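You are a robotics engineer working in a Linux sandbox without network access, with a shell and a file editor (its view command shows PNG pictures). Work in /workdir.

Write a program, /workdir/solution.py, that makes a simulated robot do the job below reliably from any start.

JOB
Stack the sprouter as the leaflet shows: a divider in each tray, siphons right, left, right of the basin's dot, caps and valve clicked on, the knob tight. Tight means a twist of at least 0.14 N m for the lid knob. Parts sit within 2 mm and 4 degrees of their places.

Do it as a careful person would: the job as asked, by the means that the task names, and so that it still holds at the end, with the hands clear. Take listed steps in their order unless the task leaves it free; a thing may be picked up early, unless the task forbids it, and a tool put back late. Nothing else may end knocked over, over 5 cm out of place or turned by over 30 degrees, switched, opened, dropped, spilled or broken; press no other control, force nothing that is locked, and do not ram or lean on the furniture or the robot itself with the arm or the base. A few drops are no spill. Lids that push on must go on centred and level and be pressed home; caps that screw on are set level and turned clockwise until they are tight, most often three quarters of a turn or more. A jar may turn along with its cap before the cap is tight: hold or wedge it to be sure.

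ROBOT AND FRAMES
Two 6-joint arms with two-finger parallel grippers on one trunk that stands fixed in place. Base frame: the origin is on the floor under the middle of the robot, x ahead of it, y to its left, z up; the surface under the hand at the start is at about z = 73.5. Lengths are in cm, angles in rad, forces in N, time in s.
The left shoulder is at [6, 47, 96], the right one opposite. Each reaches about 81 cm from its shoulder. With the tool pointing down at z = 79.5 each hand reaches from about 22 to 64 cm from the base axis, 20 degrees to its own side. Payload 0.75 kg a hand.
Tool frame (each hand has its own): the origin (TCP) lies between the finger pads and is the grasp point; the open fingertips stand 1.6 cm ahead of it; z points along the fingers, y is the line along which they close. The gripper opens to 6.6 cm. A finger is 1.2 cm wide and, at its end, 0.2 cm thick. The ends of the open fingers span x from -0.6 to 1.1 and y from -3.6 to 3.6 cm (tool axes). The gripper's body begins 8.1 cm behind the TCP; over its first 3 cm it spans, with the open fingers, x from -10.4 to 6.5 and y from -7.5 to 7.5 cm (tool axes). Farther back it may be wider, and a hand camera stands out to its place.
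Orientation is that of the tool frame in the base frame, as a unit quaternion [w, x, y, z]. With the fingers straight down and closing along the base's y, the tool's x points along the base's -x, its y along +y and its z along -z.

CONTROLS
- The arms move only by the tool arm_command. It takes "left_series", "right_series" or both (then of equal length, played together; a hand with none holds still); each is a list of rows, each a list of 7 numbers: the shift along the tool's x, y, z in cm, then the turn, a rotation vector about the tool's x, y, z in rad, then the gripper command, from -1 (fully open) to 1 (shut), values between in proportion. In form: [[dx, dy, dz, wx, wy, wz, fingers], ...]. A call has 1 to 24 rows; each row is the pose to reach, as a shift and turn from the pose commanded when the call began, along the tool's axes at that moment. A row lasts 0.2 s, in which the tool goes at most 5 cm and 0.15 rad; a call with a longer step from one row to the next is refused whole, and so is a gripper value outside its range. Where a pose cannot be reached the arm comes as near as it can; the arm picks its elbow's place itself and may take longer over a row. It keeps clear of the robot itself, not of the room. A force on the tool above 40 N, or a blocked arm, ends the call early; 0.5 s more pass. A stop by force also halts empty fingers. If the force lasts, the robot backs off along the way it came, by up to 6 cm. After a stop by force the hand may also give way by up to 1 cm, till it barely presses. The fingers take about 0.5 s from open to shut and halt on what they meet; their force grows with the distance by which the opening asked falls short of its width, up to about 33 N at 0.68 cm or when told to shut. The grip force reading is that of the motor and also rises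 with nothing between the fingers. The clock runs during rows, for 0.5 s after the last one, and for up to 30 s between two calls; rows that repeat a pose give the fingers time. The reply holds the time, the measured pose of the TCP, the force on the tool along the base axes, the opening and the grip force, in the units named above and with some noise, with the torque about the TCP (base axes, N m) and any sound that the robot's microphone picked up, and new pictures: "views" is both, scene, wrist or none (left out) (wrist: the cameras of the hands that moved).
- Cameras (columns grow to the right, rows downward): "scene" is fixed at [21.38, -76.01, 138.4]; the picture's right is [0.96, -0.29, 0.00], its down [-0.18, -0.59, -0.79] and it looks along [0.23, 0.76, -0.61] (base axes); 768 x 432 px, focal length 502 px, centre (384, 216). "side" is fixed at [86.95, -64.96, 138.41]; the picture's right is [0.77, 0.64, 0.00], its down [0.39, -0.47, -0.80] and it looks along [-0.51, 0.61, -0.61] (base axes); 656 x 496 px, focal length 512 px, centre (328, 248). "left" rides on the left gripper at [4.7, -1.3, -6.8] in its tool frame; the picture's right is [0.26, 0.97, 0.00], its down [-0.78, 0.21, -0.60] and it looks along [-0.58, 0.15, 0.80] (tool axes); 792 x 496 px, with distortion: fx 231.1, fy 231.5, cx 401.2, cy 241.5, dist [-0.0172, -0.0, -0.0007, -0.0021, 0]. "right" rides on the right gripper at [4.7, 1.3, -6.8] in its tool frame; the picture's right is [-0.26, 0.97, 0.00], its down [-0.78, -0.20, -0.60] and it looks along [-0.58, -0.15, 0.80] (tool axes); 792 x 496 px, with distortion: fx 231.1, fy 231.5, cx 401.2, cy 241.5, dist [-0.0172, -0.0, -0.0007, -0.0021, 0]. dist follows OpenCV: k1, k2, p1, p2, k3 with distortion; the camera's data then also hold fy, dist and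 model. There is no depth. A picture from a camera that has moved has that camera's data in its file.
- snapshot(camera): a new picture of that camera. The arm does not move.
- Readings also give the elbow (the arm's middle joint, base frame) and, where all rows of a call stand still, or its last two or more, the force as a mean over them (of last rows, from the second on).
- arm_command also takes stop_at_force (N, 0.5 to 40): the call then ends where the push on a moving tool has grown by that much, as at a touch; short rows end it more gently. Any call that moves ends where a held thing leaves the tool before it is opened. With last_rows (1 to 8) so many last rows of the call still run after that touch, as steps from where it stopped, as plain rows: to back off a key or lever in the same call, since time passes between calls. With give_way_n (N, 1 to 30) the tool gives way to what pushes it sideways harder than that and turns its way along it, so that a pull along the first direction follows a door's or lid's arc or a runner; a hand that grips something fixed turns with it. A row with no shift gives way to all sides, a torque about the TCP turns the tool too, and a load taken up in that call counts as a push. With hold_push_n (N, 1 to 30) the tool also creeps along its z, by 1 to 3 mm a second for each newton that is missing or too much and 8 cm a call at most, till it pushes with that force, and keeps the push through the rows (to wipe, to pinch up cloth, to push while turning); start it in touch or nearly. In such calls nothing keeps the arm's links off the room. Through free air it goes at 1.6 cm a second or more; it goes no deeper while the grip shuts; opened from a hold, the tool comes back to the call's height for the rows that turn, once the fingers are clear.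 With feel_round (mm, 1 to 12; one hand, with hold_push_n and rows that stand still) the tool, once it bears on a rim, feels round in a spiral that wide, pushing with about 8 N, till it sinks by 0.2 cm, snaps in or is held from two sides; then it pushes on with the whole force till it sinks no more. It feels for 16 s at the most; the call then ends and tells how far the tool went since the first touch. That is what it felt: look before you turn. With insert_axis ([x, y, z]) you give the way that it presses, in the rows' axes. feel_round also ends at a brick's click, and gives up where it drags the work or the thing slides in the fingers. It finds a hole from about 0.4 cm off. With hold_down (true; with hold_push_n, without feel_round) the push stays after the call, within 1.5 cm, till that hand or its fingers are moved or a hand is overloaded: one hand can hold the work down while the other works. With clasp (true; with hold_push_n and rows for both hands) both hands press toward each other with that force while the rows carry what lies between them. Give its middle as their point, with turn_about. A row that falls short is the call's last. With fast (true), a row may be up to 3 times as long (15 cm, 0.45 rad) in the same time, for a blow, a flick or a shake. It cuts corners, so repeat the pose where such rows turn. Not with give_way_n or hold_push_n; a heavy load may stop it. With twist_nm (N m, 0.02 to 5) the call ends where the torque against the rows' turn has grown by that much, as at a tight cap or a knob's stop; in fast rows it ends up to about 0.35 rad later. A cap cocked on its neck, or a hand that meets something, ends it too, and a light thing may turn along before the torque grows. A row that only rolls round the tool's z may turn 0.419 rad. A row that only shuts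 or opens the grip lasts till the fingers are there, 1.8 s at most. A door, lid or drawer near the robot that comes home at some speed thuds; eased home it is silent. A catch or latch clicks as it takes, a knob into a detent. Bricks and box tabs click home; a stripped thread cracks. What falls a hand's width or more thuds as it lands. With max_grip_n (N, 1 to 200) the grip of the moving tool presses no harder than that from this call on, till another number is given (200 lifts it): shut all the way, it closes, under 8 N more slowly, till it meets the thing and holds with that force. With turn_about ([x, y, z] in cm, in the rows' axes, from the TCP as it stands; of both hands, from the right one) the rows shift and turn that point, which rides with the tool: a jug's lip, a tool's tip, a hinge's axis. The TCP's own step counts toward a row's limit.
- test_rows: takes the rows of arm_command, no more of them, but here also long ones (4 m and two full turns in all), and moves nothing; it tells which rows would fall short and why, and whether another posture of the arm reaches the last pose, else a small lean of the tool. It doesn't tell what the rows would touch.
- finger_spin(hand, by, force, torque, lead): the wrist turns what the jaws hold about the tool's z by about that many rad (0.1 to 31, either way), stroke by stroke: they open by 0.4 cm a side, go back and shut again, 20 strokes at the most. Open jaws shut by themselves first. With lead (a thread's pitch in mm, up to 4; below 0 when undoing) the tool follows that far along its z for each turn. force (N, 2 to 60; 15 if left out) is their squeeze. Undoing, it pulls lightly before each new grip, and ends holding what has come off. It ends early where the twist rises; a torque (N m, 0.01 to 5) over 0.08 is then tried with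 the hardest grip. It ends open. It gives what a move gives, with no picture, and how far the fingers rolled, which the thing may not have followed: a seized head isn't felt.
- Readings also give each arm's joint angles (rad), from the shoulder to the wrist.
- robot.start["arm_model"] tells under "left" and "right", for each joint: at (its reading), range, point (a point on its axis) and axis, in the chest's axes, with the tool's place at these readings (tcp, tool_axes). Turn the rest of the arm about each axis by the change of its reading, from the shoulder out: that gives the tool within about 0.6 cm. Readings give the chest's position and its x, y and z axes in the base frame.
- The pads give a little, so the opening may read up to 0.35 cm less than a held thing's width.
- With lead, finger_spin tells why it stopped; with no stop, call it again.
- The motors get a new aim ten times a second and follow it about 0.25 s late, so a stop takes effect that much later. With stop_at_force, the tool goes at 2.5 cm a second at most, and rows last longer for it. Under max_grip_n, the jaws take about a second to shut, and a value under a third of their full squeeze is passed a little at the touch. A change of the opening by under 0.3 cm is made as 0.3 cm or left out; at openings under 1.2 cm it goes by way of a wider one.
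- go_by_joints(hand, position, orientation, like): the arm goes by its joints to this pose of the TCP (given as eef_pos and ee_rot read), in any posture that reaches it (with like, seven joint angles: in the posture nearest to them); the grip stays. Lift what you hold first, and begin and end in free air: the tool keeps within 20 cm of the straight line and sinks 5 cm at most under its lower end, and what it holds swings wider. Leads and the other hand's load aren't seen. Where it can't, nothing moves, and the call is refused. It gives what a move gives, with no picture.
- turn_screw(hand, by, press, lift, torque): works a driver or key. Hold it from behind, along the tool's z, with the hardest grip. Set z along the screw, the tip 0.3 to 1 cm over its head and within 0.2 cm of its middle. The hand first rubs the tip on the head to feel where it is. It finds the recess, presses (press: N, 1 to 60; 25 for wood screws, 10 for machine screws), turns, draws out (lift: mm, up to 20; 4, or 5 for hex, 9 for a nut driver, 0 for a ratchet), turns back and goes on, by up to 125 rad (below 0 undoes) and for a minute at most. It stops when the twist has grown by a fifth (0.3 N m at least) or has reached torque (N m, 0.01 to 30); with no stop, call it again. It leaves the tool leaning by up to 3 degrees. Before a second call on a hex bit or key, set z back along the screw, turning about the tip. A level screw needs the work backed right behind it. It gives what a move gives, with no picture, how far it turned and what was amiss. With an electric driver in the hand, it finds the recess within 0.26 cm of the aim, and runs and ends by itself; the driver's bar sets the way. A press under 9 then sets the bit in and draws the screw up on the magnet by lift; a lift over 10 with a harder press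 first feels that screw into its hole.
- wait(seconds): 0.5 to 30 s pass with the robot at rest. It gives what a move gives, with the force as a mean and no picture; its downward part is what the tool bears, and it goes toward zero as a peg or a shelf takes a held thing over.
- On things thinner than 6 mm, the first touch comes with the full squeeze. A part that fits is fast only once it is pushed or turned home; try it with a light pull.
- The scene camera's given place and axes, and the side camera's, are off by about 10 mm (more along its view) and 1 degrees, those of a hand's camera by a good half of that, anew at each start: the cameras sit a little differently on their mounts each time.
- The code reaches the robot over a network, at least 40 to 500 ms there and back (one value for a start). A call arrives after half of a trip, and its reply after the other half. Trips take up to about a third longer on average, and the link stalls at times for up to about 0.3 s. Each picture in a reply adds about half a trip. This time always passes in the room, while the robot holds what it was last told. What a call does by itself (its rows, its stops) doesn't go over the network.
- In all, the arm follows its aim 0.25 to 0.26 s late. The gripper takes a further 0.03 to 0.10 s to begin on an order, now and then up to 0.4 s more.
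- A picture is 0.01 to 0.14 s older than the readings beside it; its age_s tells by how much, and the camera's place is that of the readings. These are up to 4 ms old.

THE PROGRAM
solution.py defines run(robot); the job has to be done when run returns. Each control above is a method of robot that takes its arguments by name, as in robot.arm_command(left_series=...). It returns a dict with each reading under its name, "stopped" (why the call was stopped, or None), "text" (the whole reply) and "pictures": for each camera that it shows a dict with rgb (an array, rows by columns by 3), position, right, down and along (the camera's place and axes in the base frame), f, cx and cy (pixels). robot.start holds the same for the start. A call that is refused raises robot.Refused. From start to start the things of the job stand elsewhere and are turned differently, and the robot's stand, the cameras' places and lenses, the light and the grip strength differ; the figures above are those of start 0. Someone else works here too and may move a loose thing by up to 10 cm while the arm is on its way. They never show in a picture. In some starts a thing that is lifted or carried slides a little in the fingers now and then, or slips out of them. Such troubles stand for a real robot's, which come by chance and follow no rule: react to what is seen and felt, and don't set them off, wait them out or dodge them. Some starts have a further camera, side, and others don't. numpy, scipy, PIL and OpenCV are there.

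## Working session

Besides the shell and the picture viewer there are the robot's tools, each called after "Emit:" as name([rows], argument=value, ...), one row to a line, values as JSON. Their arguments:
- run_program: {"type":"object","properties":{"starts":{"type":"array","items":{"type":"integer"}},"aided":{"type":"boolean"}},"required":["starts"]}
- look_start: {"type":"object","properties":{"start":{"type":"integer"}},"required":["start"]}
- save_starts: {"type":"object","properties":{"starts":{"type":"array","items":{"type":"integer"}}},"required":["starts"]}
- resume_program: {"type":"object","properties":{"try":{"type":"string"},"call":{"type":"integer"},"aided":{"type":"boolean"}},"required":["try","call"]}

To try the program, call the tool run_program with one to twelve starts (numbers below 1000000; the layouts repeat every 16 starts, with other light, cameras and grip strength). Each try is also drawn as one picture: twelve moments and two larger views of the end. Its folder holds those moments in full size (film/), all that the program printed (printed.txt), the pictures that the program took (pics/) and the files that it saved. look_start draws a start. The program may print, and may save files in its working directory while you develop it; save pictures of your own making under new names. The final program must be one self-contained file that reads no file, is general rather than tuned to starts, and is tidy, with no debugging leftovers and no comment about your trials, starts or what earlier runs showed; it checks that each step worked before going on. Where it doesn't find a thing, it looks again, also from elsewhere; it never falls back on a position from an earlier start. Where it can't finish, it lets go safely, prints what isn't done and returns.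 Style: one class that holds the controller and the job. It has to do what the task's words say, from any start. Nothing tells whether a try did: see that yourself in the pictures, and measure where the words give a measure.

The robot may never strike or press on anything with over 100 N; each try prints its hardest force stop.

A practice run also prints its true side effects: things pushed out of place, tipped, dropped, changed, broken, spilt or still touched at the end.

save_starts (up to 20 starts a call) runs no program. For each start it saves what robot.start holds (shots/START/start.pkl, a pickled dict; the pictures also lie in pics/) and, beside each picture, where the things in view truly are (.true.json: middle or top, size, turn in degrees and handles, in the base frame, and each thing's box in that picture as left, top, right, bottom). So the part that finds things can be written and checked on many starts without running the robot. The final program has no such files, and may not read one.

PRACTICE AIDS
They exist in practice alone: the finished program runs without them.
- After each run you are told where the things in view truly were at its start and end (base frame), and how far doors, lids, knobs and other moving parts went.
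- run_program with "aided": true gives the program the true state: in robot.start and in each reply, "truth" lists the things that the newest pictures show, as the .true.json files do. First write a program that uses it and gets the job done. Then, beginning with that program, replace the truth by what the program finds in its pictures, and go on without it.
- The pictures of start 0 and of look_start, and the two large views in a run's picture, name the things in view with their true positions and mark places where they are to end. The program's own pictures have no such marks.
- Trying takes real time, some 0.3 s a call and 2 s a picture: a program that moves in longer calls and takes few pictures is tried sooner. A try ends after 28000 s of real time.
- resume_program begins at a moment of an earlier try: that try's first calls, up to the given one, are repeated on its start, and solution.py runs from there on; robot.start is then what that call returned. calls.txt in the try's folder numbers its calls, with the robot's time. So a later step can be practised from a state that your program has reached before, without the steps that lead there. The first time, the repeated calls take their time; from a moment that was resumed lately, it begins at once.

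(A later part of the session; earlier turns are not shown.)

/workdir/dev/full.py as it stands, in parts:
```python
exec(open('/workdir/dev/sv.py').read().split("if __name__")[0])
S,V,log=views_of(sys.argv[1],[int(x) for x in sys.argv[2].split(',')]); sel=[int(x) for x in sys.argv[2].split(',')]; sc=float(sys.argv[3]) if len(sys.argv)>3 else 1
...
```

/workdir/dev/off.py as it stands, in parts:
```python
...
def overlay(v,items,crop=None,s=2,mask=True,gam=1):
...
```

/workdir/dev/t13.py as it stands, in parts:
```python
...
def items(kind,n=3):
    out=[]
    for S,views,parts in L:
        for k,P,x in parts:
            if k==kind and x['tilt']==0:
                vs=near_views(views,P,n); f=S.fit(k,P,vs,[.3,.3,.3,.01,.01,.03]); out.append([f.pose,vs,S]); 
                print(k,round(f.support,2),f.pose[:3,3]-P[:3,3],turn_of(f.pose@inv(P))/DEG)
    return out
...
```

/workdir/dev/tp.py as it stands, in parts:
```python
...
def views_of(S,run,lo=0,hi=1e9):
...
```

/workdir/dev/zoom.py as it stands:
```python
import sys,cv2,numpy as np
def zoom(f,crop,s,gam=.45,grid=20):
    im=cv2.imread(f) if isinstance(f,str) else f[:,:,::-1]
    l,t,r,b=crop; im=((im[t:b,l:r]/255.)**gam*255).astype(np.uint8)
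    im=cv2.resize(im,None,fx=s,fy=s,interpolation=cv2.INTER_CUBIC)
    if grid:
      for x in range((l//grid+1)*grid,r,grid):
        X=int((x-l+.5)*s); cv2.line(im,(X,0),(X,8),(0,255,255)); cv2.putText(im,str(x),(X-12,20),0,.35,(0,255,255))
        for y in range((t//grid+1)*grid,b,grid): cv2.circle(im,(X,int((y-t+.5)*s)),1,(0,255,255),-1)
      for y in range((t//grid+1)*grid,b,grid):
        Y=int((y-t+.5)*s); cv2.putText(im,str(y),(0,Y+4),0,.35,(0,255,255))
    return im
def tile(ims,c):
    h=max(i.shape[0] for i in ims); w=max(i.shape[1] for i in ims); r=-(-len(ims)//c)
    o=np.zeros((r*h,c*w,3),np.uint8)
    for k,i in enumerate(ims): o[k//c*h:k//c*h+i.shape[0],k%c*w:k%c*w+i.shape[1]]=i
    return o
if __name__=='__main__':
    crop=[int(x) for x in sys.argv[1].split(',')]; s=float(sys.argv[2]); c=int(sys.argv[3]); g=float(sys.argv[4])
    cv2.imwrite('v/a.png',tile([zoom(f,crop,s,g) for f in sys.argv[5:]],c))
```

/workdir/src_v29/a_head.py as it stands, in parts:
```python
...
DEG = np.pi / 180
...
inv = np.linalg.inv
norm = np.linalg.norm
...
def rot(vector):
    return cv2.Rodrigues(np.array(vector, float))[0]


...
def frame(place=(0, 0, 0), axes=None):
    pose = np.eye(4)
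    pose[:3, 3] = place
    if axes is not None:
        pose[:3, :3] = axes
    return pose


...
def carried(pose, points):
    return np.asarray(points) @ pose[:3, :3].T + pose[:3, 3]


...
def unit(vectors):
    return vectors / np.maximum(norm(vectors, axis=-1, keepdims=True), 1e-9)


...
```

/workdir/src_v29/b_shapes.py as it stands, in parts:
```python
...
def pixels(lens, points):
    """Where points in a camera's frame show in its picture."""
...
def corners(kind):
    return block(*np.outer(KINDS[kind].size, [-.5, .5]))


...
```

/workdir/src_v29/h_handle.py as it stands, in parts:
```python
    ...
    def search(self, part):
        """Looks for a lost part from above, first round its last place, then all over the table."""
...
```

View /workdir/v/a.png

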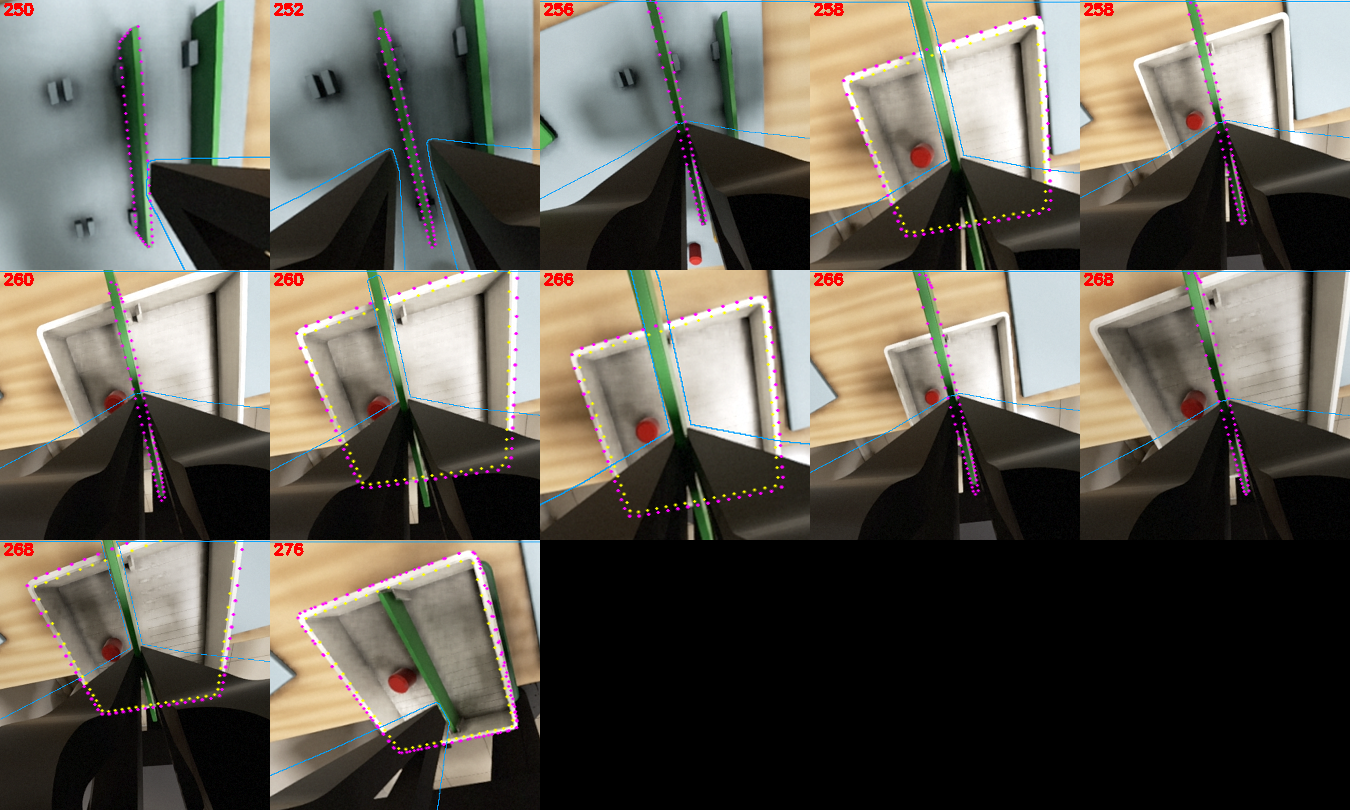

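```bash
cd /workdir; cat > dev/dv.py <<'E'
import sys,re,glob,numpy as np
rows=[]
for run in sys.argv[1].split(','):
  for f in sorted(glob.glob(f'runs/{run}*/dbg.txt')):
    kind=None
    for l in open(f):
        w=l.split()
        if len(w)<2: continue
        if w[1]=='GRAB': kind=w[2]; lean=re.search(r'lean (\d+)',l).group(1); hand=w[3][0]; H=[]; firstin=True; n=w[0]; last=None
        elif kind!='divider': continue
        elif w[1]=='fit' and w[2]=='divider/1': last=w[6:9]
        elif w[1]=='hold': H.append(np.array(w[7:13],float))
        elif w[1]=='est-true':
            et=np.array(re.search(r'\[(.*?)\]',l).group(1).split(),float); yaw=float(l.split(']')[-1].split()[0])*np.pi/180
            al=et[:2]@[-np.sin(yaw),np.cos(yaw)]; ac=et[:2]@[np.cos(yaw),np.sin(yaw)]
        elif w[1]=='in':
            S=np.sum(H,0)
            rows.append((f.split('/')[1],n,hand,lean,firstin,al*np.sign(-np.sin(yaw)),ac,et[2],S[0],S[2],S[4],w[2],w[5],l.split('F [')[1].strip()[:-1])); firstin=False
A=np.array([r[5:11] for r in rows if r[4]],float); print(len(A),'along across z | holdx holdz holdtilt: mean',A.mean(0).round(2),'sd',A.std(0).round(2))
print(np.corrcoef(A.T).round(2))
for r in rows:
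    if abs(r[5])>1.6 or r[11]=='False' or not r[4]: print(*[f'{x:.1f}' if isinstance(x,float) else x for x in r])
E
python3 dev/dv.py 027,028,029,030
```

```text
145 along across z | holdx holdz holdtilt: mean [ 0.04  0.03 -1.01  0.08  0.68 -0.53] sd [1.03 0.43 0.65 0.89 1.2  0.85]
[[ 1.    0.07  0.    0.38  0.06  0.14]
 [ 0.07  1.   -0.05  0.13 -0.05  0.06]
 [ 0.   -0.05  1.    0.11 -0.28  0.41]
 [ 0.38  0.13  0.11  1.   -0.17  0.43]
 [ 0.06 -0.05 -0.28 -0.17  1.   -0.12]
 [ 0.14  0.06  0.41  0.43 -0.12  1.  ]]
027_start35 235 r 12 True -1.8 0.3 -0.7 0.5 -0.1 -0.5 True -0.8 -4.0, -8.3, 8.9
028_start53 179 r 12 True -1.5 0.4 -0.1 -1.0 1.2 0.3 False 18.2 -1.3, -0.5, 10.5
028_start53 179 r 12 False -0.9 -0.3 -0.7 -1.8 1.9 -3.9 True -0.9 -6.6, -10.1, 12.4
028_start62 200 r 0 True 1.9 -0.2 -2.0 1.0 1.5 -0.1 False 19.2 -1.8, -3.5, 9.0
028_start62 200 r 0 False 2.1 -0.1 -2.3 0.9 4.1 0.8 True -2.8 -4.0, -7.5, 8.9
028_start62 280 r 12 True -4.0 -0.6 -1.9 -5.0 0.0 -2.7 False 18.1 -2.3, -2.8, 7.7
028_start62 280 r 12 False -7.0 -0.4 -2.7 -7.8 0.3 4.7 False 11.6 -8.1, -12.3, 20.2
028_start62 280 r 12 False -5.8 -0.4 -2.8 -5.8 1.6 17.6 False 17.7 -1.4, -1.0, 7.7
028_start62 280 r 12 False -6.2 -0.5 -0.3 -6.0 2.4 21.7 False 13.8 -10.5, -16.8, 25.3
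028_start62 280 r 12 False -4.2 -0.0 1.4 -4.3 1.3 35.5 False 19.5 -1.0, -1.3, 3.2
028_start62 280 r 12 False 0.1 -0.5 -0.6 0.4 0.5 42.8 True -0.6 -6.3, -9.0, 8.5
028_start63 220 r 0 True 1.7 0.3 -1.9 0.4 0.8 -0.2 True -2.1 -2.3, -5.3, 7.2
029_start73 343 r 12 True 1.7 0.9 -1.9 1.0 5.0 -1.3 True -2 -3.5, -5.3, 7.6
030_start68 209 r 12 True -1.8 0.1 -0.9 0.1 0.1 -1.0 True -0.6 -4.7, -6.2, 8.3
030_start71 171 r 12 True -1.7 -0.1 -0.6 -0.1 2.9 0.0 True -0.2 -4.8, -8.6, 10.6
030_start72 250 r 12 True -3.8 -0.0 -1.6 -4.4 0.1 -2.9 False 12.2 -8.4, -11.1, 22.2
030_start72 250 r 12 False -2.9 -0.4 -2.3 -2.8 1.3 12.6 True 2.1 -2.8, -3.1, 9.8
030_start74 312 r 12 True -2.4 -0.1 -3.1 -2.8 2.0 -5.2 True -0.6 -2.8, -3.6, 7.7
030_start89 330 r 12 True 0.9 0.5 -1.4 0.8 0.4 0.1 False 21.2 -4.8, -7.9, 11.6
030_start89 330 r 12 False 0.8 0.0 -1.0 0.9 0.2 0.1 True -1.6 -6.4, -9.3, 5.5
030_start95 276 r 12 True -2.0 -0.7 -1.7 0.8 0.4 0.1 True -1.6 -3.0, -6.8, 7.3
```

```bash
cd /workdir; export OMP_NUM_THREADS=1 OPENBLAS_NUM_THREADS=1; cat dev/off.py | head -60; cat dev/tp.py; cat > /tmp/a.py <<'E'
__name__='x'
exec(open('/workdir/dev/sv.py').read())
ims=[]
for run,ns in (('030_start72',[256,258,260]),('028_start62',None),('030_start74',None)):
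    S,V,log=views_of('runs/'+run,ns or (list(range(284,292)) if '62' in run else list(range(316,324))))
    for v in [v for v in V if getattr(v,'items',None) and v.items[0][0]=='divider' and v.load is None][:3]:
        im=overlay(v,v.items,(280,0,480,200),2,True,.8).copy(); cv2.putText(im,run+' '+str(v.n),(3,390),0,.5,(0,0,255),2); ims.append(im)
cv2.imwrite('/workdir/v/a.png',tile(ims,3))
E
python3 /tmp/a.py
```

```text
import sys,glob,json,pickle,time; sys.path.insert(0,'/workdir/dev')
from zoom import tile,zoom
def src(*names):
    return ''.join(open(f).read() for f in sorted(glob.glob('/workdir/src/*.py')) if not names or f.split('/')[-1][0] in names)
exec(src())
np.set_printoptions(precision=2,suppress=True,linewidth=170)
def pic(f):
    d=json.load(open(f.replace('.png','.json'))); d['rgb']=cv2.imread(f)[:,:,::-1].copy(); return d
def blank():
    class R: start=pickle.load(open('/workdir/shots/0/start.pkl','rb'))
    return Sprouter(R)
def load_run(s,run='007'):
    d=f'/workdir/runs/{run}_start{s}'; V,moves,tr=pickle.load(open(d+'/log.pkl','rb'))
    fs=[f for f in sorted(glob.glob(d+'/pics/*.png')) if '/000_' not in f]
    S=blank(); views=[]
    for (tag,h,read,w),f in zip(V,fs):
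        assert h in f; v=S.make_view(h,pic(f),read,w); v.tag=tag; v.file=f; views.append(v)
    return S,views,tr
def overlay(v,items,crop=None,s=2,mask=True,gam=1):
    im=((v.rgb/255.)**gam*255).astype(np.uint8)
    if mask: im[(cv2.morphologyEx(v.clear,cv2.MORPH_GRADIENT,np.ones((2,2)))>0)]=(0,160,255)
    im=cv2.resize(im,None,fx=s,fy=s,interpolation=cv2.INTER_CUBIC)
    for kind,pose in items:
        for pts,sg in (KINDS[kind].edges if isinstance(kind,str) else [(kind,None)]):
            P=carried(inv(v.camera)@pose,pts)
            for u in pixels(v.lens,outline(P,60)[0] if sg is not None else P):
                cv2.circle(im,(int(((u[0]+.5)*s-.5)*16),int(((u[1]+.5)*s-.5)*16)),14,(255,0,255) if sg is None or sg>=0 else (255,255,0),-1,cv2.LINE_AA,4)
    if crop is not None:
        c=[int(x*s) for x in crop]; im=im[max(0,c[1]):c[3],max(0,c[0]):c[2]]
    return im[:,:,::-1]
NAME={'sprouter basin':'basin','seed tray':'tray','water tank':'tank','sprouter lid':'lid','tray divider':'divider','siphon cap':'cap','drip valve':'valve','lid knob':'knob'}
def shape_fit(S,kind,make,x0,items,spread,names=None,step=.04):
    """items: list of [pose, views]; maximise the summed merit over shape parameters"""
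    from scipy.optimize import minimize
    def f(x,keep=False):
        KINDS[kind].edges=make(*x); t=0
        for it in items:
            r=it[2].fit(kind,it[0],it[1],spread,search=False); t+=r.support
            if keep: it[0]=r.pose
        return -t/len(items)
    x=np.array(x0,float); print(x,f(x,True))
    for k in range(2):
        r=minimize(f,x,method='Nelder-Mead',options=dict(initial_simplex=np.vstack([x,x+step*np.eye(len(x))]),maxfev=25*len(x),xatol=.005,fatol=.001)); x=r.x; print(np.round(x,3).tolist(),f(x,True))
    return x
def load_cal(s):
    S,views,tr=load_run(s); S.mount,S.errors,S.gains,P=pickle.load(open(f'/workdir/dev/cal{s}.pkl','rb'))
    for v in views: S.place_view(v)
    B=[x for x in tr if x['name']=='sprouter basin'][0]; dy=(heading(P[:3,0])-B['yaw']*DEG+np.pi/4)%(np.pi/2)-np.pi/4
    W=frame(P[:3,3])@spun(dy)@frame(-np.array(B['centre'])); S.table=P[2,3]-2; S.W=W; S.B=P
    parts=[(NAME[x['name']],W@frame(x['centre'])@spun(x['yaw']*DEG),x) for x in tr if x['name'] in NAME]
    return S,[v for v in views if v.tag in('survey','cal')],parts
def near_views(views,pose,n=6,S=None):
    c=[]
    for v in views:
        p=carried(inv(v.camera),pose[:3,3]); u=pixels(v.lens,p)
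        if p[2]>3 and 5<u[0]<787 and 5<u[1]<490 and v.clear[int(u[1]),int(u[0])]: c.append((norm(p)**2/(v.camera[2,3]-pose[2,3]),v))
    return [v for _,v in sorted(c,key=lambda x:x[0])[:n]]
def around(v,pose,r=60):
    c=np.clip(pixels(v.lens,carried(inv(v.camera),pose[:3,3])),r,[792-r,496-r]).astype(int); return np.r_[c-r,c+r]
exec(open('/workdir/dev/off.py').read()); exec(open('/workdir/dev/harness.py').read())
def ck(pat):
    f=sorted(glob.glob(f'/workdir/runs/{pat}*.pkl'))[-1]; S=blank(); n,d=load(f); vars(S).update(d); S.latest={h:fat(S,v) for h,v in S.latest.items()}; return S
if __name__=='__main__':
  for s in (0,1,2,9,13,15):
    S=ck(f'012_start{s}/ck_stock'); B=S.parts[0]; t=time.time()
    F=S.free_places('basin',[p for p in S.parts if p.kind in('basin','lid')],.8); G=min(F,key=lambda P:max(norm(P[:2,3]-SHOULDER[h][:2]) for h in HANDS))
    print(s,len(F),G[:3,3],heading(G[:3,0])/DEG,[round(norm(G[:2,3]-SHOULDER[h][:2])) for h in HANDS],round(time.time()-t,2),S.table, B.pose[:3,3],heading(B.pose[:3,0])/DEG)
def views_of(S,run,lo=0,hi=1e9):
    out=[]
    with open(f'/workdir/runs/{run}/views.pkl','rb') as f:
        while True:
            try: v=Un(f).load()
            except EOFError: break
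            if v.n>hi: break
            if v.n>=lo: out.append(fat(S,v))
    return out
```

View /workdir/v/a.png

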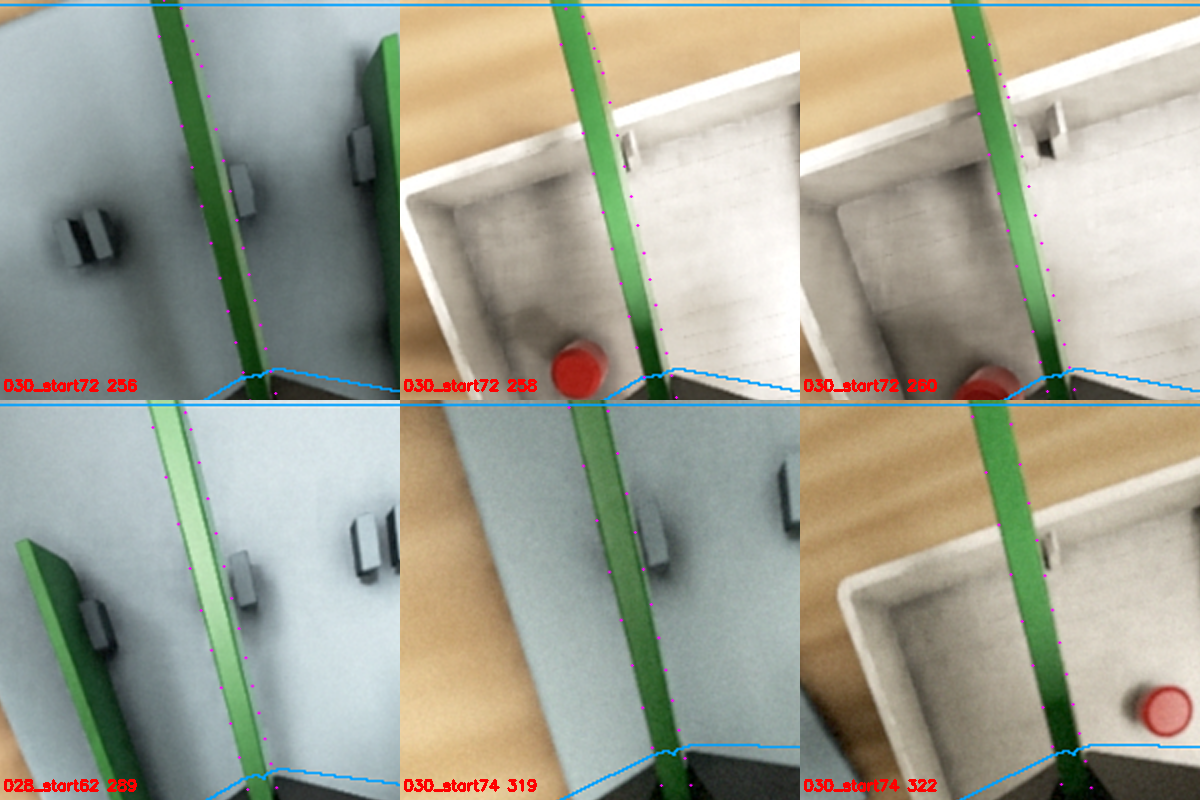

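```bash
cd /workdir; grep -h -B3 -A1 "SEAT divider" runs/0{27,28,29,30}*/dbg.txt | grep -B4 "MISHAP" | cut -c1-150; echo; grep -H "MISHAP" runs/0{27,28,29,30}*/dbg.txt | sed 's/.*MISHAP//' | sort | uniq -c | sort -rn
```

```text
321   in True 0.1 0.6 -0.9 -1 0.7 0.1 F [-3.2, -5.0, 9.1]
326   fit divider/2 0.57 seen 2.0: 2.1 -0.8 2.3 1 -2.9 -2
326   fit tray/2 0.55 seen 1.6: 0 0.4 0 0 0 -0.3
326   SEAT divider 2 -1.2 2.4 1 -2.9 -1.7 [ 0.   0.  -0.1] 180.0 0
326 MISHAP Mishap('the divider does not sit in its place')
--
345   in True 0.4 0.1 -0.8 -0.9 0.4 0 F [-3.1, -5.1, 9.2]
350   fit divider/2 0.57 seen 2.0: -0.2 -1.4 2.9 1.2 -2.5 -1.7
350   fit tray/2 0.57 seen 1.6: -2 0.1 0.1 0 0 -0.2
350   SEAT divider 1.8 -1.4 2.8 1.1 -2.6 -1.5 [ 0.   0.  -0.1] 180.0 0
350 MISHAP Mishap('the divider does not sit in its place')
--
153   in True 1.2 0.3 0.1 0 0.4 -0.2 F [-1.5, -4.0, 9.0]
158   fit divider/2 0.55 seen 2.0: -1.1 -2.6 4.8 0.5 4.4 1.2
158   fit tray/2 0.65 seen 1.5: -0.1 -0.8 0.1 -0.1 0 -0.1
158   SEAT divider -0.9 -1.8 4.7 0.6 4.4 1.3 [ 0.   0.  -0.1] 0.0 0
158 MISHAP Mishap('the divider does not sit in its place')
--
271   in True -1.4 1.5 2.1 -0.6 -3.6 0.1 F [-2.8, -3.1, 9.8]
276   fit divider/2 0.67 seen 1.9: 1.2 1.1 5.1 -0.3 -4.9 0.1
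276   fit tray/2 0.59 seen 1.6: 0.4 1 0.3 0 0 0
276   SEAT divider 0.8 0.1 4.8 -0.3 -4.9 0.1 [0.  0.1 0.4] -180.0 5
276 MISHAP Mishap('the divider does not sit in its place')
--
622   in True 0 0.2 -5.8 -0.3 -1.3 0.1 F [0.4, 0.8, 2.0]
627   fit divider/2 0.40 seen 2.0: -3.3 -10.4 5.6 -0.4 -0.4 0.1
627   fit tray/2 0.22 seen 1.7: -2 2.1 0.1 0.7 -0.3 -0.1
627   SEAT divider -3.3 -10.4 5.6 -0.4 -0.4 0.1 [-0.1  0.6  0.1] 180.0 17
627 MISHAP Mishap('the tray is not where it was')
--
360   in True 0.3 0 -1.6 -0.4 0.4 -0.1 F [-6.4, -9.3, 5.5]
365   fit divider/2 0.51 seen 2.0: 0.8 -3.1 5.3 2.1 -2.4 -1.5
365   fit tray/2 0.57 seen 1.5: -0.9 -1 -0.3 0 0.1 -0.1
365   SEAT divider 1.7 -2.2 5.5 2.1 -2.5 -1.4 [ 0.   0.  -0.1] 180.0 0
365 MISHAP Mishap('the divider does not sit in its place')

     24  Mishap('no clear way')
     14  Mishap('the tray is not where it was')
      5  Mishap('the divider does not sit in its place')
      5  Mishap('the cap is not where it was')
      3  Mishap('the valve is not where it was')
      3  Mishap('the tank is not where it was')
      3  Mishap('the divider is not where it was')
      2  Mishap('the lid is not where it was')
      2  Mishap('the divider has moved')
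      2  Mishap('the basin is not where it was')
      2  Mishap('the arm was stopped')
      1  Mishap('the tray does not sit in its place')
      1  Mishap('the lid does not sit in its place')
      1  Mishap('the knob is not where it was')
      1  Mishap('the cap cannot be taken as it seems to lie')
```

```bash
cd /workdir; grep -B6 -A12 "cannot be taken" runs/030_start79/dbg.txt | cut -c1-170; echo ------; grep -n -B8 -A14 "MISHAP" runs/030_start94/dbg.txt | cut -c1-170 | head -70
```

```text
172   in True -0.3 0.7 -0.2 0 0.1 -0.2 F [-2.3, 2.7, 11.5]
177   fit tray/2 0.66 seen 1.9: -1 0.8 -0.5 0 0 0
177   orient tray 0.75 turned 0
177   SEAT tray -1 0.8 -0.5 0 0 0 [-0.1  0.   3.3] 0.0 0
182   fit cap/2 0.63 seen 2.0: 0.2 0.3 1.6 0
182   orient cap 0.97 turned 180
182 MISHAP Mishap('the cap cannot be taken as it seems to lie')
186   fit cap/3 0.59 seen 3.0: 0.6 1.1 -1.9 0
186   orient cap 1.0 turned 180
186 SEARCH cap True [ 37.  -19.6  75.6] [ 0.05  0.03 -1.  ] [([41.6, -27.2, 75.5], 0), ([37.0, -19.5, 75.5], 180), ([41.6, -23.5, 75.5], 0)]
188   fit cap/2 0.61 seen 2.0: -1 -1.4 0.1 3.4
188   orient cap 0.66 turned 0
188 GRAB cap right [ 36.9 -19.8  75.7] lean 45 to [ 36.8 -19.6  75.4]
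190   fit cap/1 0.64 seen 1.0: 0.7 -0.2 -2.2 0
194   miss 0.3 0.4 0.2 0.6 -0.6 -0.1
196   hold w 1.48 0.53 seen 0.9: 0.4 0 -0.2 0 0.8 0
198   hold w 1.48 0.40 seen 1.0: -0.6 0 0.2 0 -0.4 0
207   fit cap/2 0.50 seen 1.5: 0.4 0.4 -0.8 0
207   orient cap 0.38 turned 0
------
141-291   fit tray/2 0.60 seen 1.5: 0.3 0.8 -0.4 0 0 0
142-291   SEAT divider 0.6 0.4 0.1 0 0.1 -0.1 [ 0.   0.  -0.1] -180.0 0
143-296   fit tray/2 0.74 seen 1.9: -0.3 0.2 -0.1 -0.5 0.4 0
144-296   orient tray 0.92 turned 0
145-296 GRAB tray left [33.5 50.8 76.1] lean 9 to [32.  -2.5 85. ]
146-298   fit tray/1 0.73 seen 0.7: 0 -0.1 -0.4 0.3 0 -0.1
147-303   miss 0.2 -0.1 0.7 -0.1 -0.3 -0.1
148-305   > stopped in row 6 (left hand): the held thing left the tool
149:305 MISHAP Mishap('the arm was stopped')
150:305 MISHAP Mishap('the tray is not where it was')
151-311   orient tray 0.57 turned 90
152-311 SEARCH tray True [33.3 52.9 75.7] [-0.01  0.16  0.99] [([32.0, -2.4, 78.8], 0), ([33.6, 50.8, 76.1], 9), ([32.1, -2.4, 81.9], 0)]
153-313   fit tray/2 0.35 seen 1.9: 0.2 0.1 -0.5 0.8 -0.3 0.1
154-313   orient tray 0.73 turned 0
155-313 GRAB tray left [33.3 52.9 75.7] lean 9 to [32.  -2.5 85. ]
156-315   fit tray/1 0.31 seen 0.8: 0.1 -0.6 1.3 1.7 0 -0.2
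157-318   miss 0.1 0.2 0.6 0.2 -0.3 -0.3
158:319 MISHAP Mishap('the tray is not where it was')
159-324   fit tray/3 0.70 seen 3.0: 2.6 -22.3 4.4 -0.3 0.4 1.3
160-324   orient tray 1.63 turned 90
161-324 SEARCH tray True [33.6 50.7 76.1] [-0.01  0.16  0.99] [([32.0, -2.4, 78.8], 0), ([33.6, 50.8, 76.1], 8), ([32.1, -2.4, 81.9], 0)]
162-326   fit tray/2 0.65 seen 2.0: 0.1 -0.2 -0.9 0.4 0.2 0
163-326   orient tray 1.56 turned 0
164-326 GRAB tray left [33.6 50.7 76. ] lean 9 to [32.  -2.5 85. ]
165-329   fit tray/1 0.74 seen 0.7: -0.2 0.2 0 0 -0.1 0
166-330   miss 0.4 0.3 0.1 0.2 0.1 -0.2
167-332   hold w 0.22 0.65 seen 0.4: -0.4 0 0.6 0 0 0
168-336   fit tray/2 0.64 seen 2.0: 0.6 0.3 1.3 -0.1 0.1 -0.3
169-336   hold w 0.22 0.50 seen 0.4: 0.1 0 0.4 0 0.1 0
170-338   hold w 0.22 0.65 seen 0.4: 0 0 0 0 0.1 0
171-338   est-true [-0.7  0.4 -0.9] base [32.1, -2.4, 81.9] 90.0 0
172-338   hover 2.3 -2.6 22.1 -1.5 -0.9 0
```

```bash
cd /workdir; export OMP_NUM_THREADS=1 OPENBLAS_NUM_THREADS=1; grep -l "divider does not sit" runs/0{27,28,29,30}*/dbg.txt; cat > /tmp/a.py <<'E'
__name__='x'
exec(open('/workdir/dev/sv.py').read())
import re,glob
ims=[]
for f in sorted(glob.glob('runs/02[789]*/dbg.txt')+glob.glob('runs/030*/dbg.txt')):
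    for l in open(f):
        if 'divider does not sit' in l:
            n=int(l.split()[0]); run=f.split('/')[1]
            S,V,log=views_of('runs/'+run,list(range(n-2,n+1)))
            for v in V[-2:]:
                P=v.items[0][1]; u=pixels(v.lens,carried(inv(v.camera)@P,corners('tray'))); c=(u.min(0)+u.max(0))/2; r=115; c=np.clip(c,r,[792-r,496-r])
                im=overlay(v,[('divider',P@frame((0,0,-.1)))],np.r_[c-r,c+r],170/r,True,.8).copy(); cv2.putText(im,run+' '+str(v.n),(3,14),0,.5,(0,0,255),2); ims.append(im[:338,:338])
cv2.imwrite('/workdir/v/a.png',tile(ims,4))
E
python3 /tmp/a.py
```

```text
runs/027_start35/dbg.txt
runs/029_start91/dbg.txt
runs/030_start72/dbg.txt
runs/030_start89/dbg.txt
```

View /workdir/v/a.png

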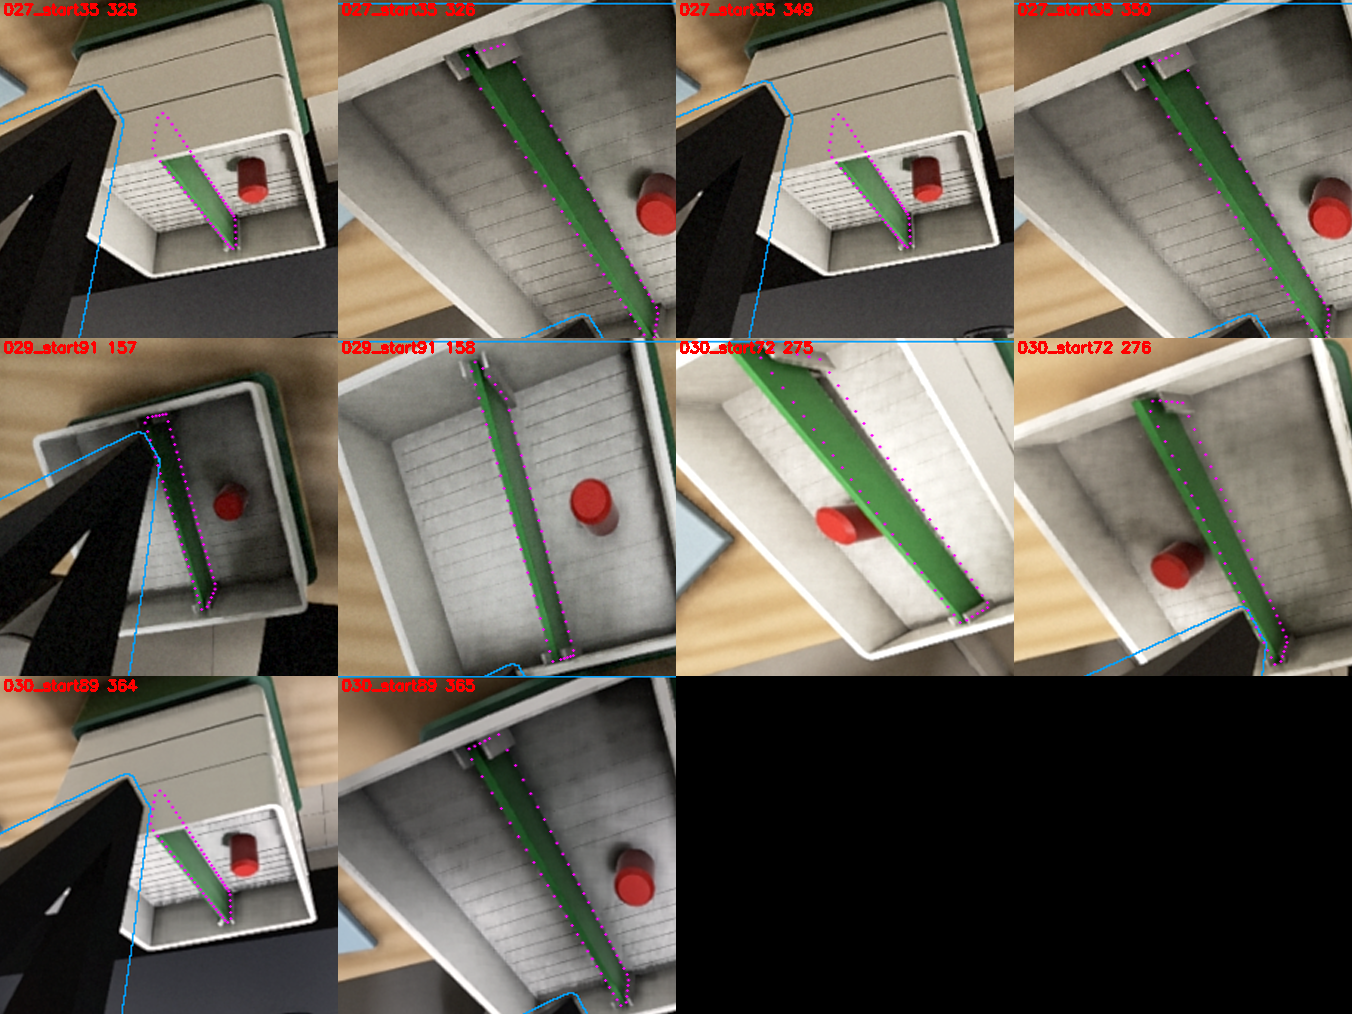

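```bash
cd /workdir; export OMP_NUM_THREADS=1 OPENBLAS_NUM_THREADS=1; cat > /tmp/a.py <<'E'
__name__='x'
exec(open('/workdir/dev/sv.py').read())
import re,glob
out=[]
for f in sorted(glob.glob('runs/02[789]*/dbg.txt')+glob.glob('runs/030*/dbg.txt')):
    L=[l for l in open(f) if 'SEAT divider' in l]; ns=[int(l.split()[0]) for l in L]; run=f.split('/')[1]
    if not ns: continue
    S,V,log=views_of('runs/'+run,[n-k for n in ns for k in (0,1,2)])
    for l,n in zip(L,ns):
        vs=[v for v in V if n-2<=v.n<=n][-2:]
        if not getattr(vs[-1],'items',None): continue
        d=np.array(l.split()[3:9],float); G=vs[-1].items[0][1]@frame((0,0,-.1)); P=frame(G[:3,3]+d[:3]/10,rot(d[3:]*DEG)@G[:3,:3])
        c=corners('divider'); off=carried(inv(G)@P,c)-c
        a=[abs(off@unit(np.cross((inv(G)@v.camera)[:3,3],[0,1,0]))).max() for v in vs]
        ang=[round(np.degrees(np.arctan2(*(inv(G)@v.camera)[[0,2],3]))) for v in vs]
        out.append((round(max(a),2),run,n,np.round(a,2),ang,round(off[:,2].max(),2),round(abs(off[:,0]).max(),2),l.split(']')[-1].split()[-1]))
out.sort(key=lambda x:-x[0])
for o in out[:14]: print(*o)
print(len(out),np.percentile([o[0] for o in out],[50,90]),np.percentile([max(map(abs,o[4])) for o in out],[0,10,50,90]))
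E
python3 /tmp/a.py
```

```text
1.07 030_start72 627 [1.07 0.84] [39, 18] 1.09 0.54 17
0.65 030_start72 276 [0.65 0.4 ] [-42, -23] 0.95 0.03 5
0.13 029_start91 158 [0.13 0.05] [24, 19] 0.86 0.31 0
0.13 030_start89 365 [0.13 0.07] [31, 23] 0.8 0.4 0
0.09 028_start60 307 [0.09 0.03] [25, 20] -0.42 0.22 0
0.09 028_start61 258 [0.09 0.05] [-26, -19] -0.38 0.1 0
0.08 027_start39 198 [0.08 0.01] [-12, 21] -0.11 0.06 0
0.08 029_start65 231 [0.06 0.08] [-25, -20] 0.08 0.17 0
0.08 029_start81 229 [0.06 0.08] [-26, -21] -0.17 0.15 0
0.07 027_start33 142 [0.03 0.07] [26, 20] -0.39 0.22 0
0.07 027_start33 214 [0.02 0.07] [-26, -20] -0.42 0.22 0
0.07 027_start33 280 [0.07 0.04] [25, 20] -0.36 0.15 0
0.07 027_start36 287 [0.05 0.07] [25, 19] 0.22 0.09 0
0.07 027_start40 190 [0.07 0.05] [27, 20] -0.5 0.23 0
145 [0.05 0.07] [20.  21.  25.  38.6]
```

```bash
cd /workdir; cat > /tmp/b.py <<'E'
import glob,numpy as np,collections
D=collections.defaultdict(list)
for f in sorted(glob.glob('runs/02[789]*/dbg.txt')+glob.glob('runs/030*/dbg.txt')):
    for l in open(f):
        w=l.split()
        if len(w)<2: continue
        if w[1]=='GRAB': kind=w[2]
        elif w[1]=='hold': H=np.array(w[7:13],float)
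        elif w[1]=='hover': D[kind].append(np.linalg.norm(H[3:]))
for k,v in D.items(): v=np.array(v); print(k,len(v),np.percentile(v,[50,90,99]).round(1),(v>2).sum())
E
python3 /tmp/b.py; cat dev/ed.py; sed -n 1,200p dev/dry.py
```

```text
tray 143 [0.1 0.1 2.4] 2
cap 142 [0.4 1.7 2.9] 6
divider 154 [0.2 0.7 4. ] 6
tank 46 [0.1 0.1 0.3] 0
valve 46 [0.5 1.1 1.7] 0
lid 47 [0.1 0.3 0.5] 0
knob 45 [0.2 0.5 1. ] 0
def sub(f,a,b,cnt=1):
    f='/workdir/'+f; s=open(f).read(); assert a in s,(f,a[:60]); open(f,'w').write(s.replace(a,b,cnt))
def between(f,a,b,new):
    f='/workdir/'+f; s=open(f).read(); i=s.index(a); j=s.index(b,i) if b else len(s); open(f,'w').write(s[:i]+new+s[j:])
import sys; A=sys.argv[1:]; __name__='x'
exec(open('/workdir/dev/tp.py').read())
import io,contextlib,traceback
class D(Sprouter):
    def setj(s,h,q): s.read[h]=s.aim[h]=tool_pose(h,q)
    def drive(s,h,*G,**k):
        s.n+=1
        for g in G:
            if (g<WORKING[:,0]-.25).any() or (g>WORKING[:,1]+.25).any(): s.warn.append(f'lim{g.round(2)}')
        s.setj(h,G[-1])
    def opening(s,h): return s.w[h] if s.grip[h]>.99 else FULL_OPENING*(1-s.grip[h])/2
    def set_fingers(s,h,o): s.grip[h]=1-2*o/FULL_OPENING
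    def surround(s,part,plan):
        s.w[plan.hand]={'basin':.8,'tray':.25,'tank':.25,'divider':.2,'lid':2.07,'cap':1.5,'valve':1.9,'knob':3.1}[part.kind]
        s.log.append(f"{part.kind[:2]}{plan.hand[0]}{round(np.arccos(min(1,-(plan.start@plan.grasp.pose)[2,2]))/DEG)}"); s.last=(part,plan)
        super().surround(part,plan)
    def view(s,h):
        v=Record(**vars(s.latest[h])); v.read=s.read[h]; v.opening=s.opening(h); v.load=s.load(h); v.tool=s.pose(h); v.camera=v.tool@s.mount[h]; return v
    def confirm(s,part,views,**k):
        if not views: raise s.miss(part,'has no views')
        if k=={} and len(views)<2: s.warn.append('1view:'+part.kind)
    def recognise(s,part,views): return True
    def orient(s,*a): return 1
    def check_hold(s,h): pass
    def trim(s,*a): pass
    def push(s,h,F): s.heard='snap'
    def rub(s,*a): pass
    def enter(s,h,goal): s.move(h,goal@inv(s.held[h].in_hand)); return True
    def fit(s,*a,**k): return Record(support=1)
    def roll(s,h,a,**k): return {'stopped':True,h+'_moment':[0,0,1]}
    def add(s,*a):
        L=s.loose('tray','tank','lid',*ROUND)
        if s.random.random()<.3 and not any(s.held.values()):
            p=L[s.random.integers(len(L))]
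            if not hasattr(p,'moved'): p.moved=1; scatter(s,p,10,s.random)
        super().add(*a)
    def attempt(s,step,*a):
        try: step(*a)
        except (Mishap,ValueError) as m:
            tb=[f.name for f in traceback.extract_tb(m.__traceback__)][1:]; s.log.append('!'); s.mis.append(f'{len(s.stack)}:{m}@'+'>'.join(dict.fromkeys(tb))); s.failures.append(len(s.stack))
def scatter(S,part,r,rng,yaw=True):
    F=[p for p in S.free_places(part.kind,[part],.3) if norm(p[:2,3]-part.pose[:2,3])<r and p[0,3]>24]
    if not F: return
    P=F[rng.integers(len(F))]; size=KINDS[part.kind].size
    if part.kind in ROUND:
        u=rng.random()
        if part.kind=='knob' or u<.3: part.pose=P
        elif u<.93: a=rng.uniform(0,6.3); part.pose=round_pose(P[:3,3]-(size[2]-size[0])/2*UP,spun(a)[:3,0])
        else: part.pose=P@DOWN
    else:
        for _ in range(8):
            Q=frame(P[:3,3],part.pose[:3,:3])@spun(rng.uniform(-3.2,3.2) if part.kind!='basin' else rng.uniform(-.2,.2))
            pts=carried(Q,block(*[np.linspace(-x/2,x/2,9) for x in size[:2]],[-size[2]/2+.3,0]))
            if gap_between(pts,[p for p in S.parts if p is not part])>.3 and (S.ground_under(pts)<Q[2,3]-size[2]/2+.3).all(): part.pose=Q; return
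CK=sorted(glob.glob('/workdir/runs/02[789]_*/ck_stock*'))
def make(seed):
    rng=np.random.default_rng(seed); f=CK[seed%len(CK)]; S=ck(f[len('/workdir/runs/'):-4]); S.__class__=D
    S.n=0; S.w={}; S.log=[]; S.mis=[]; S.warn=[]; S.failures=[]; S.random=rng
    dx,dy=rng.integers(-5,6),rng.integers(-8,9)
    for k in ('boards','ground','foreign'): setattr(S,k,np.roll(getattr(S,k),(dx,dy),(0,1)))
    for p in S.parts: p.pose=frame((dx*CELL,dy*CELL,0))@p.pose
    for p in S.loose(*ROUND):
        if rng.random()<.6: scatter(S,p,5,rng)
    L=S.loose('tray','tank','lid','basin',*ROUND)
    for i in rng.choice(len(L),2,replace=False): scatter(S,L[i],10,rng); L[i].moved=1
    return S,f.split('/')[3]
if A:
  for seed in (range(int(A[0]),int(A[1]),int(A[2])) if len(A)==3 else map(int,A[0].split(','))):
    t=time.time(); S,name=make(seed)
    try: S.work(); S.withdraw()
    except Exception: S.mis.append(traceback.format_exc()[-400:])
    from collections import Counter
    print(seed,name,'OK' if S.tight else 'FAIL',S.n,round(time.time()-t),' '.join(S.log) if not S.tight else len(S.log),dict(Counter(S.mis)) or '',S.warn[:2] or '',flush=True)
```

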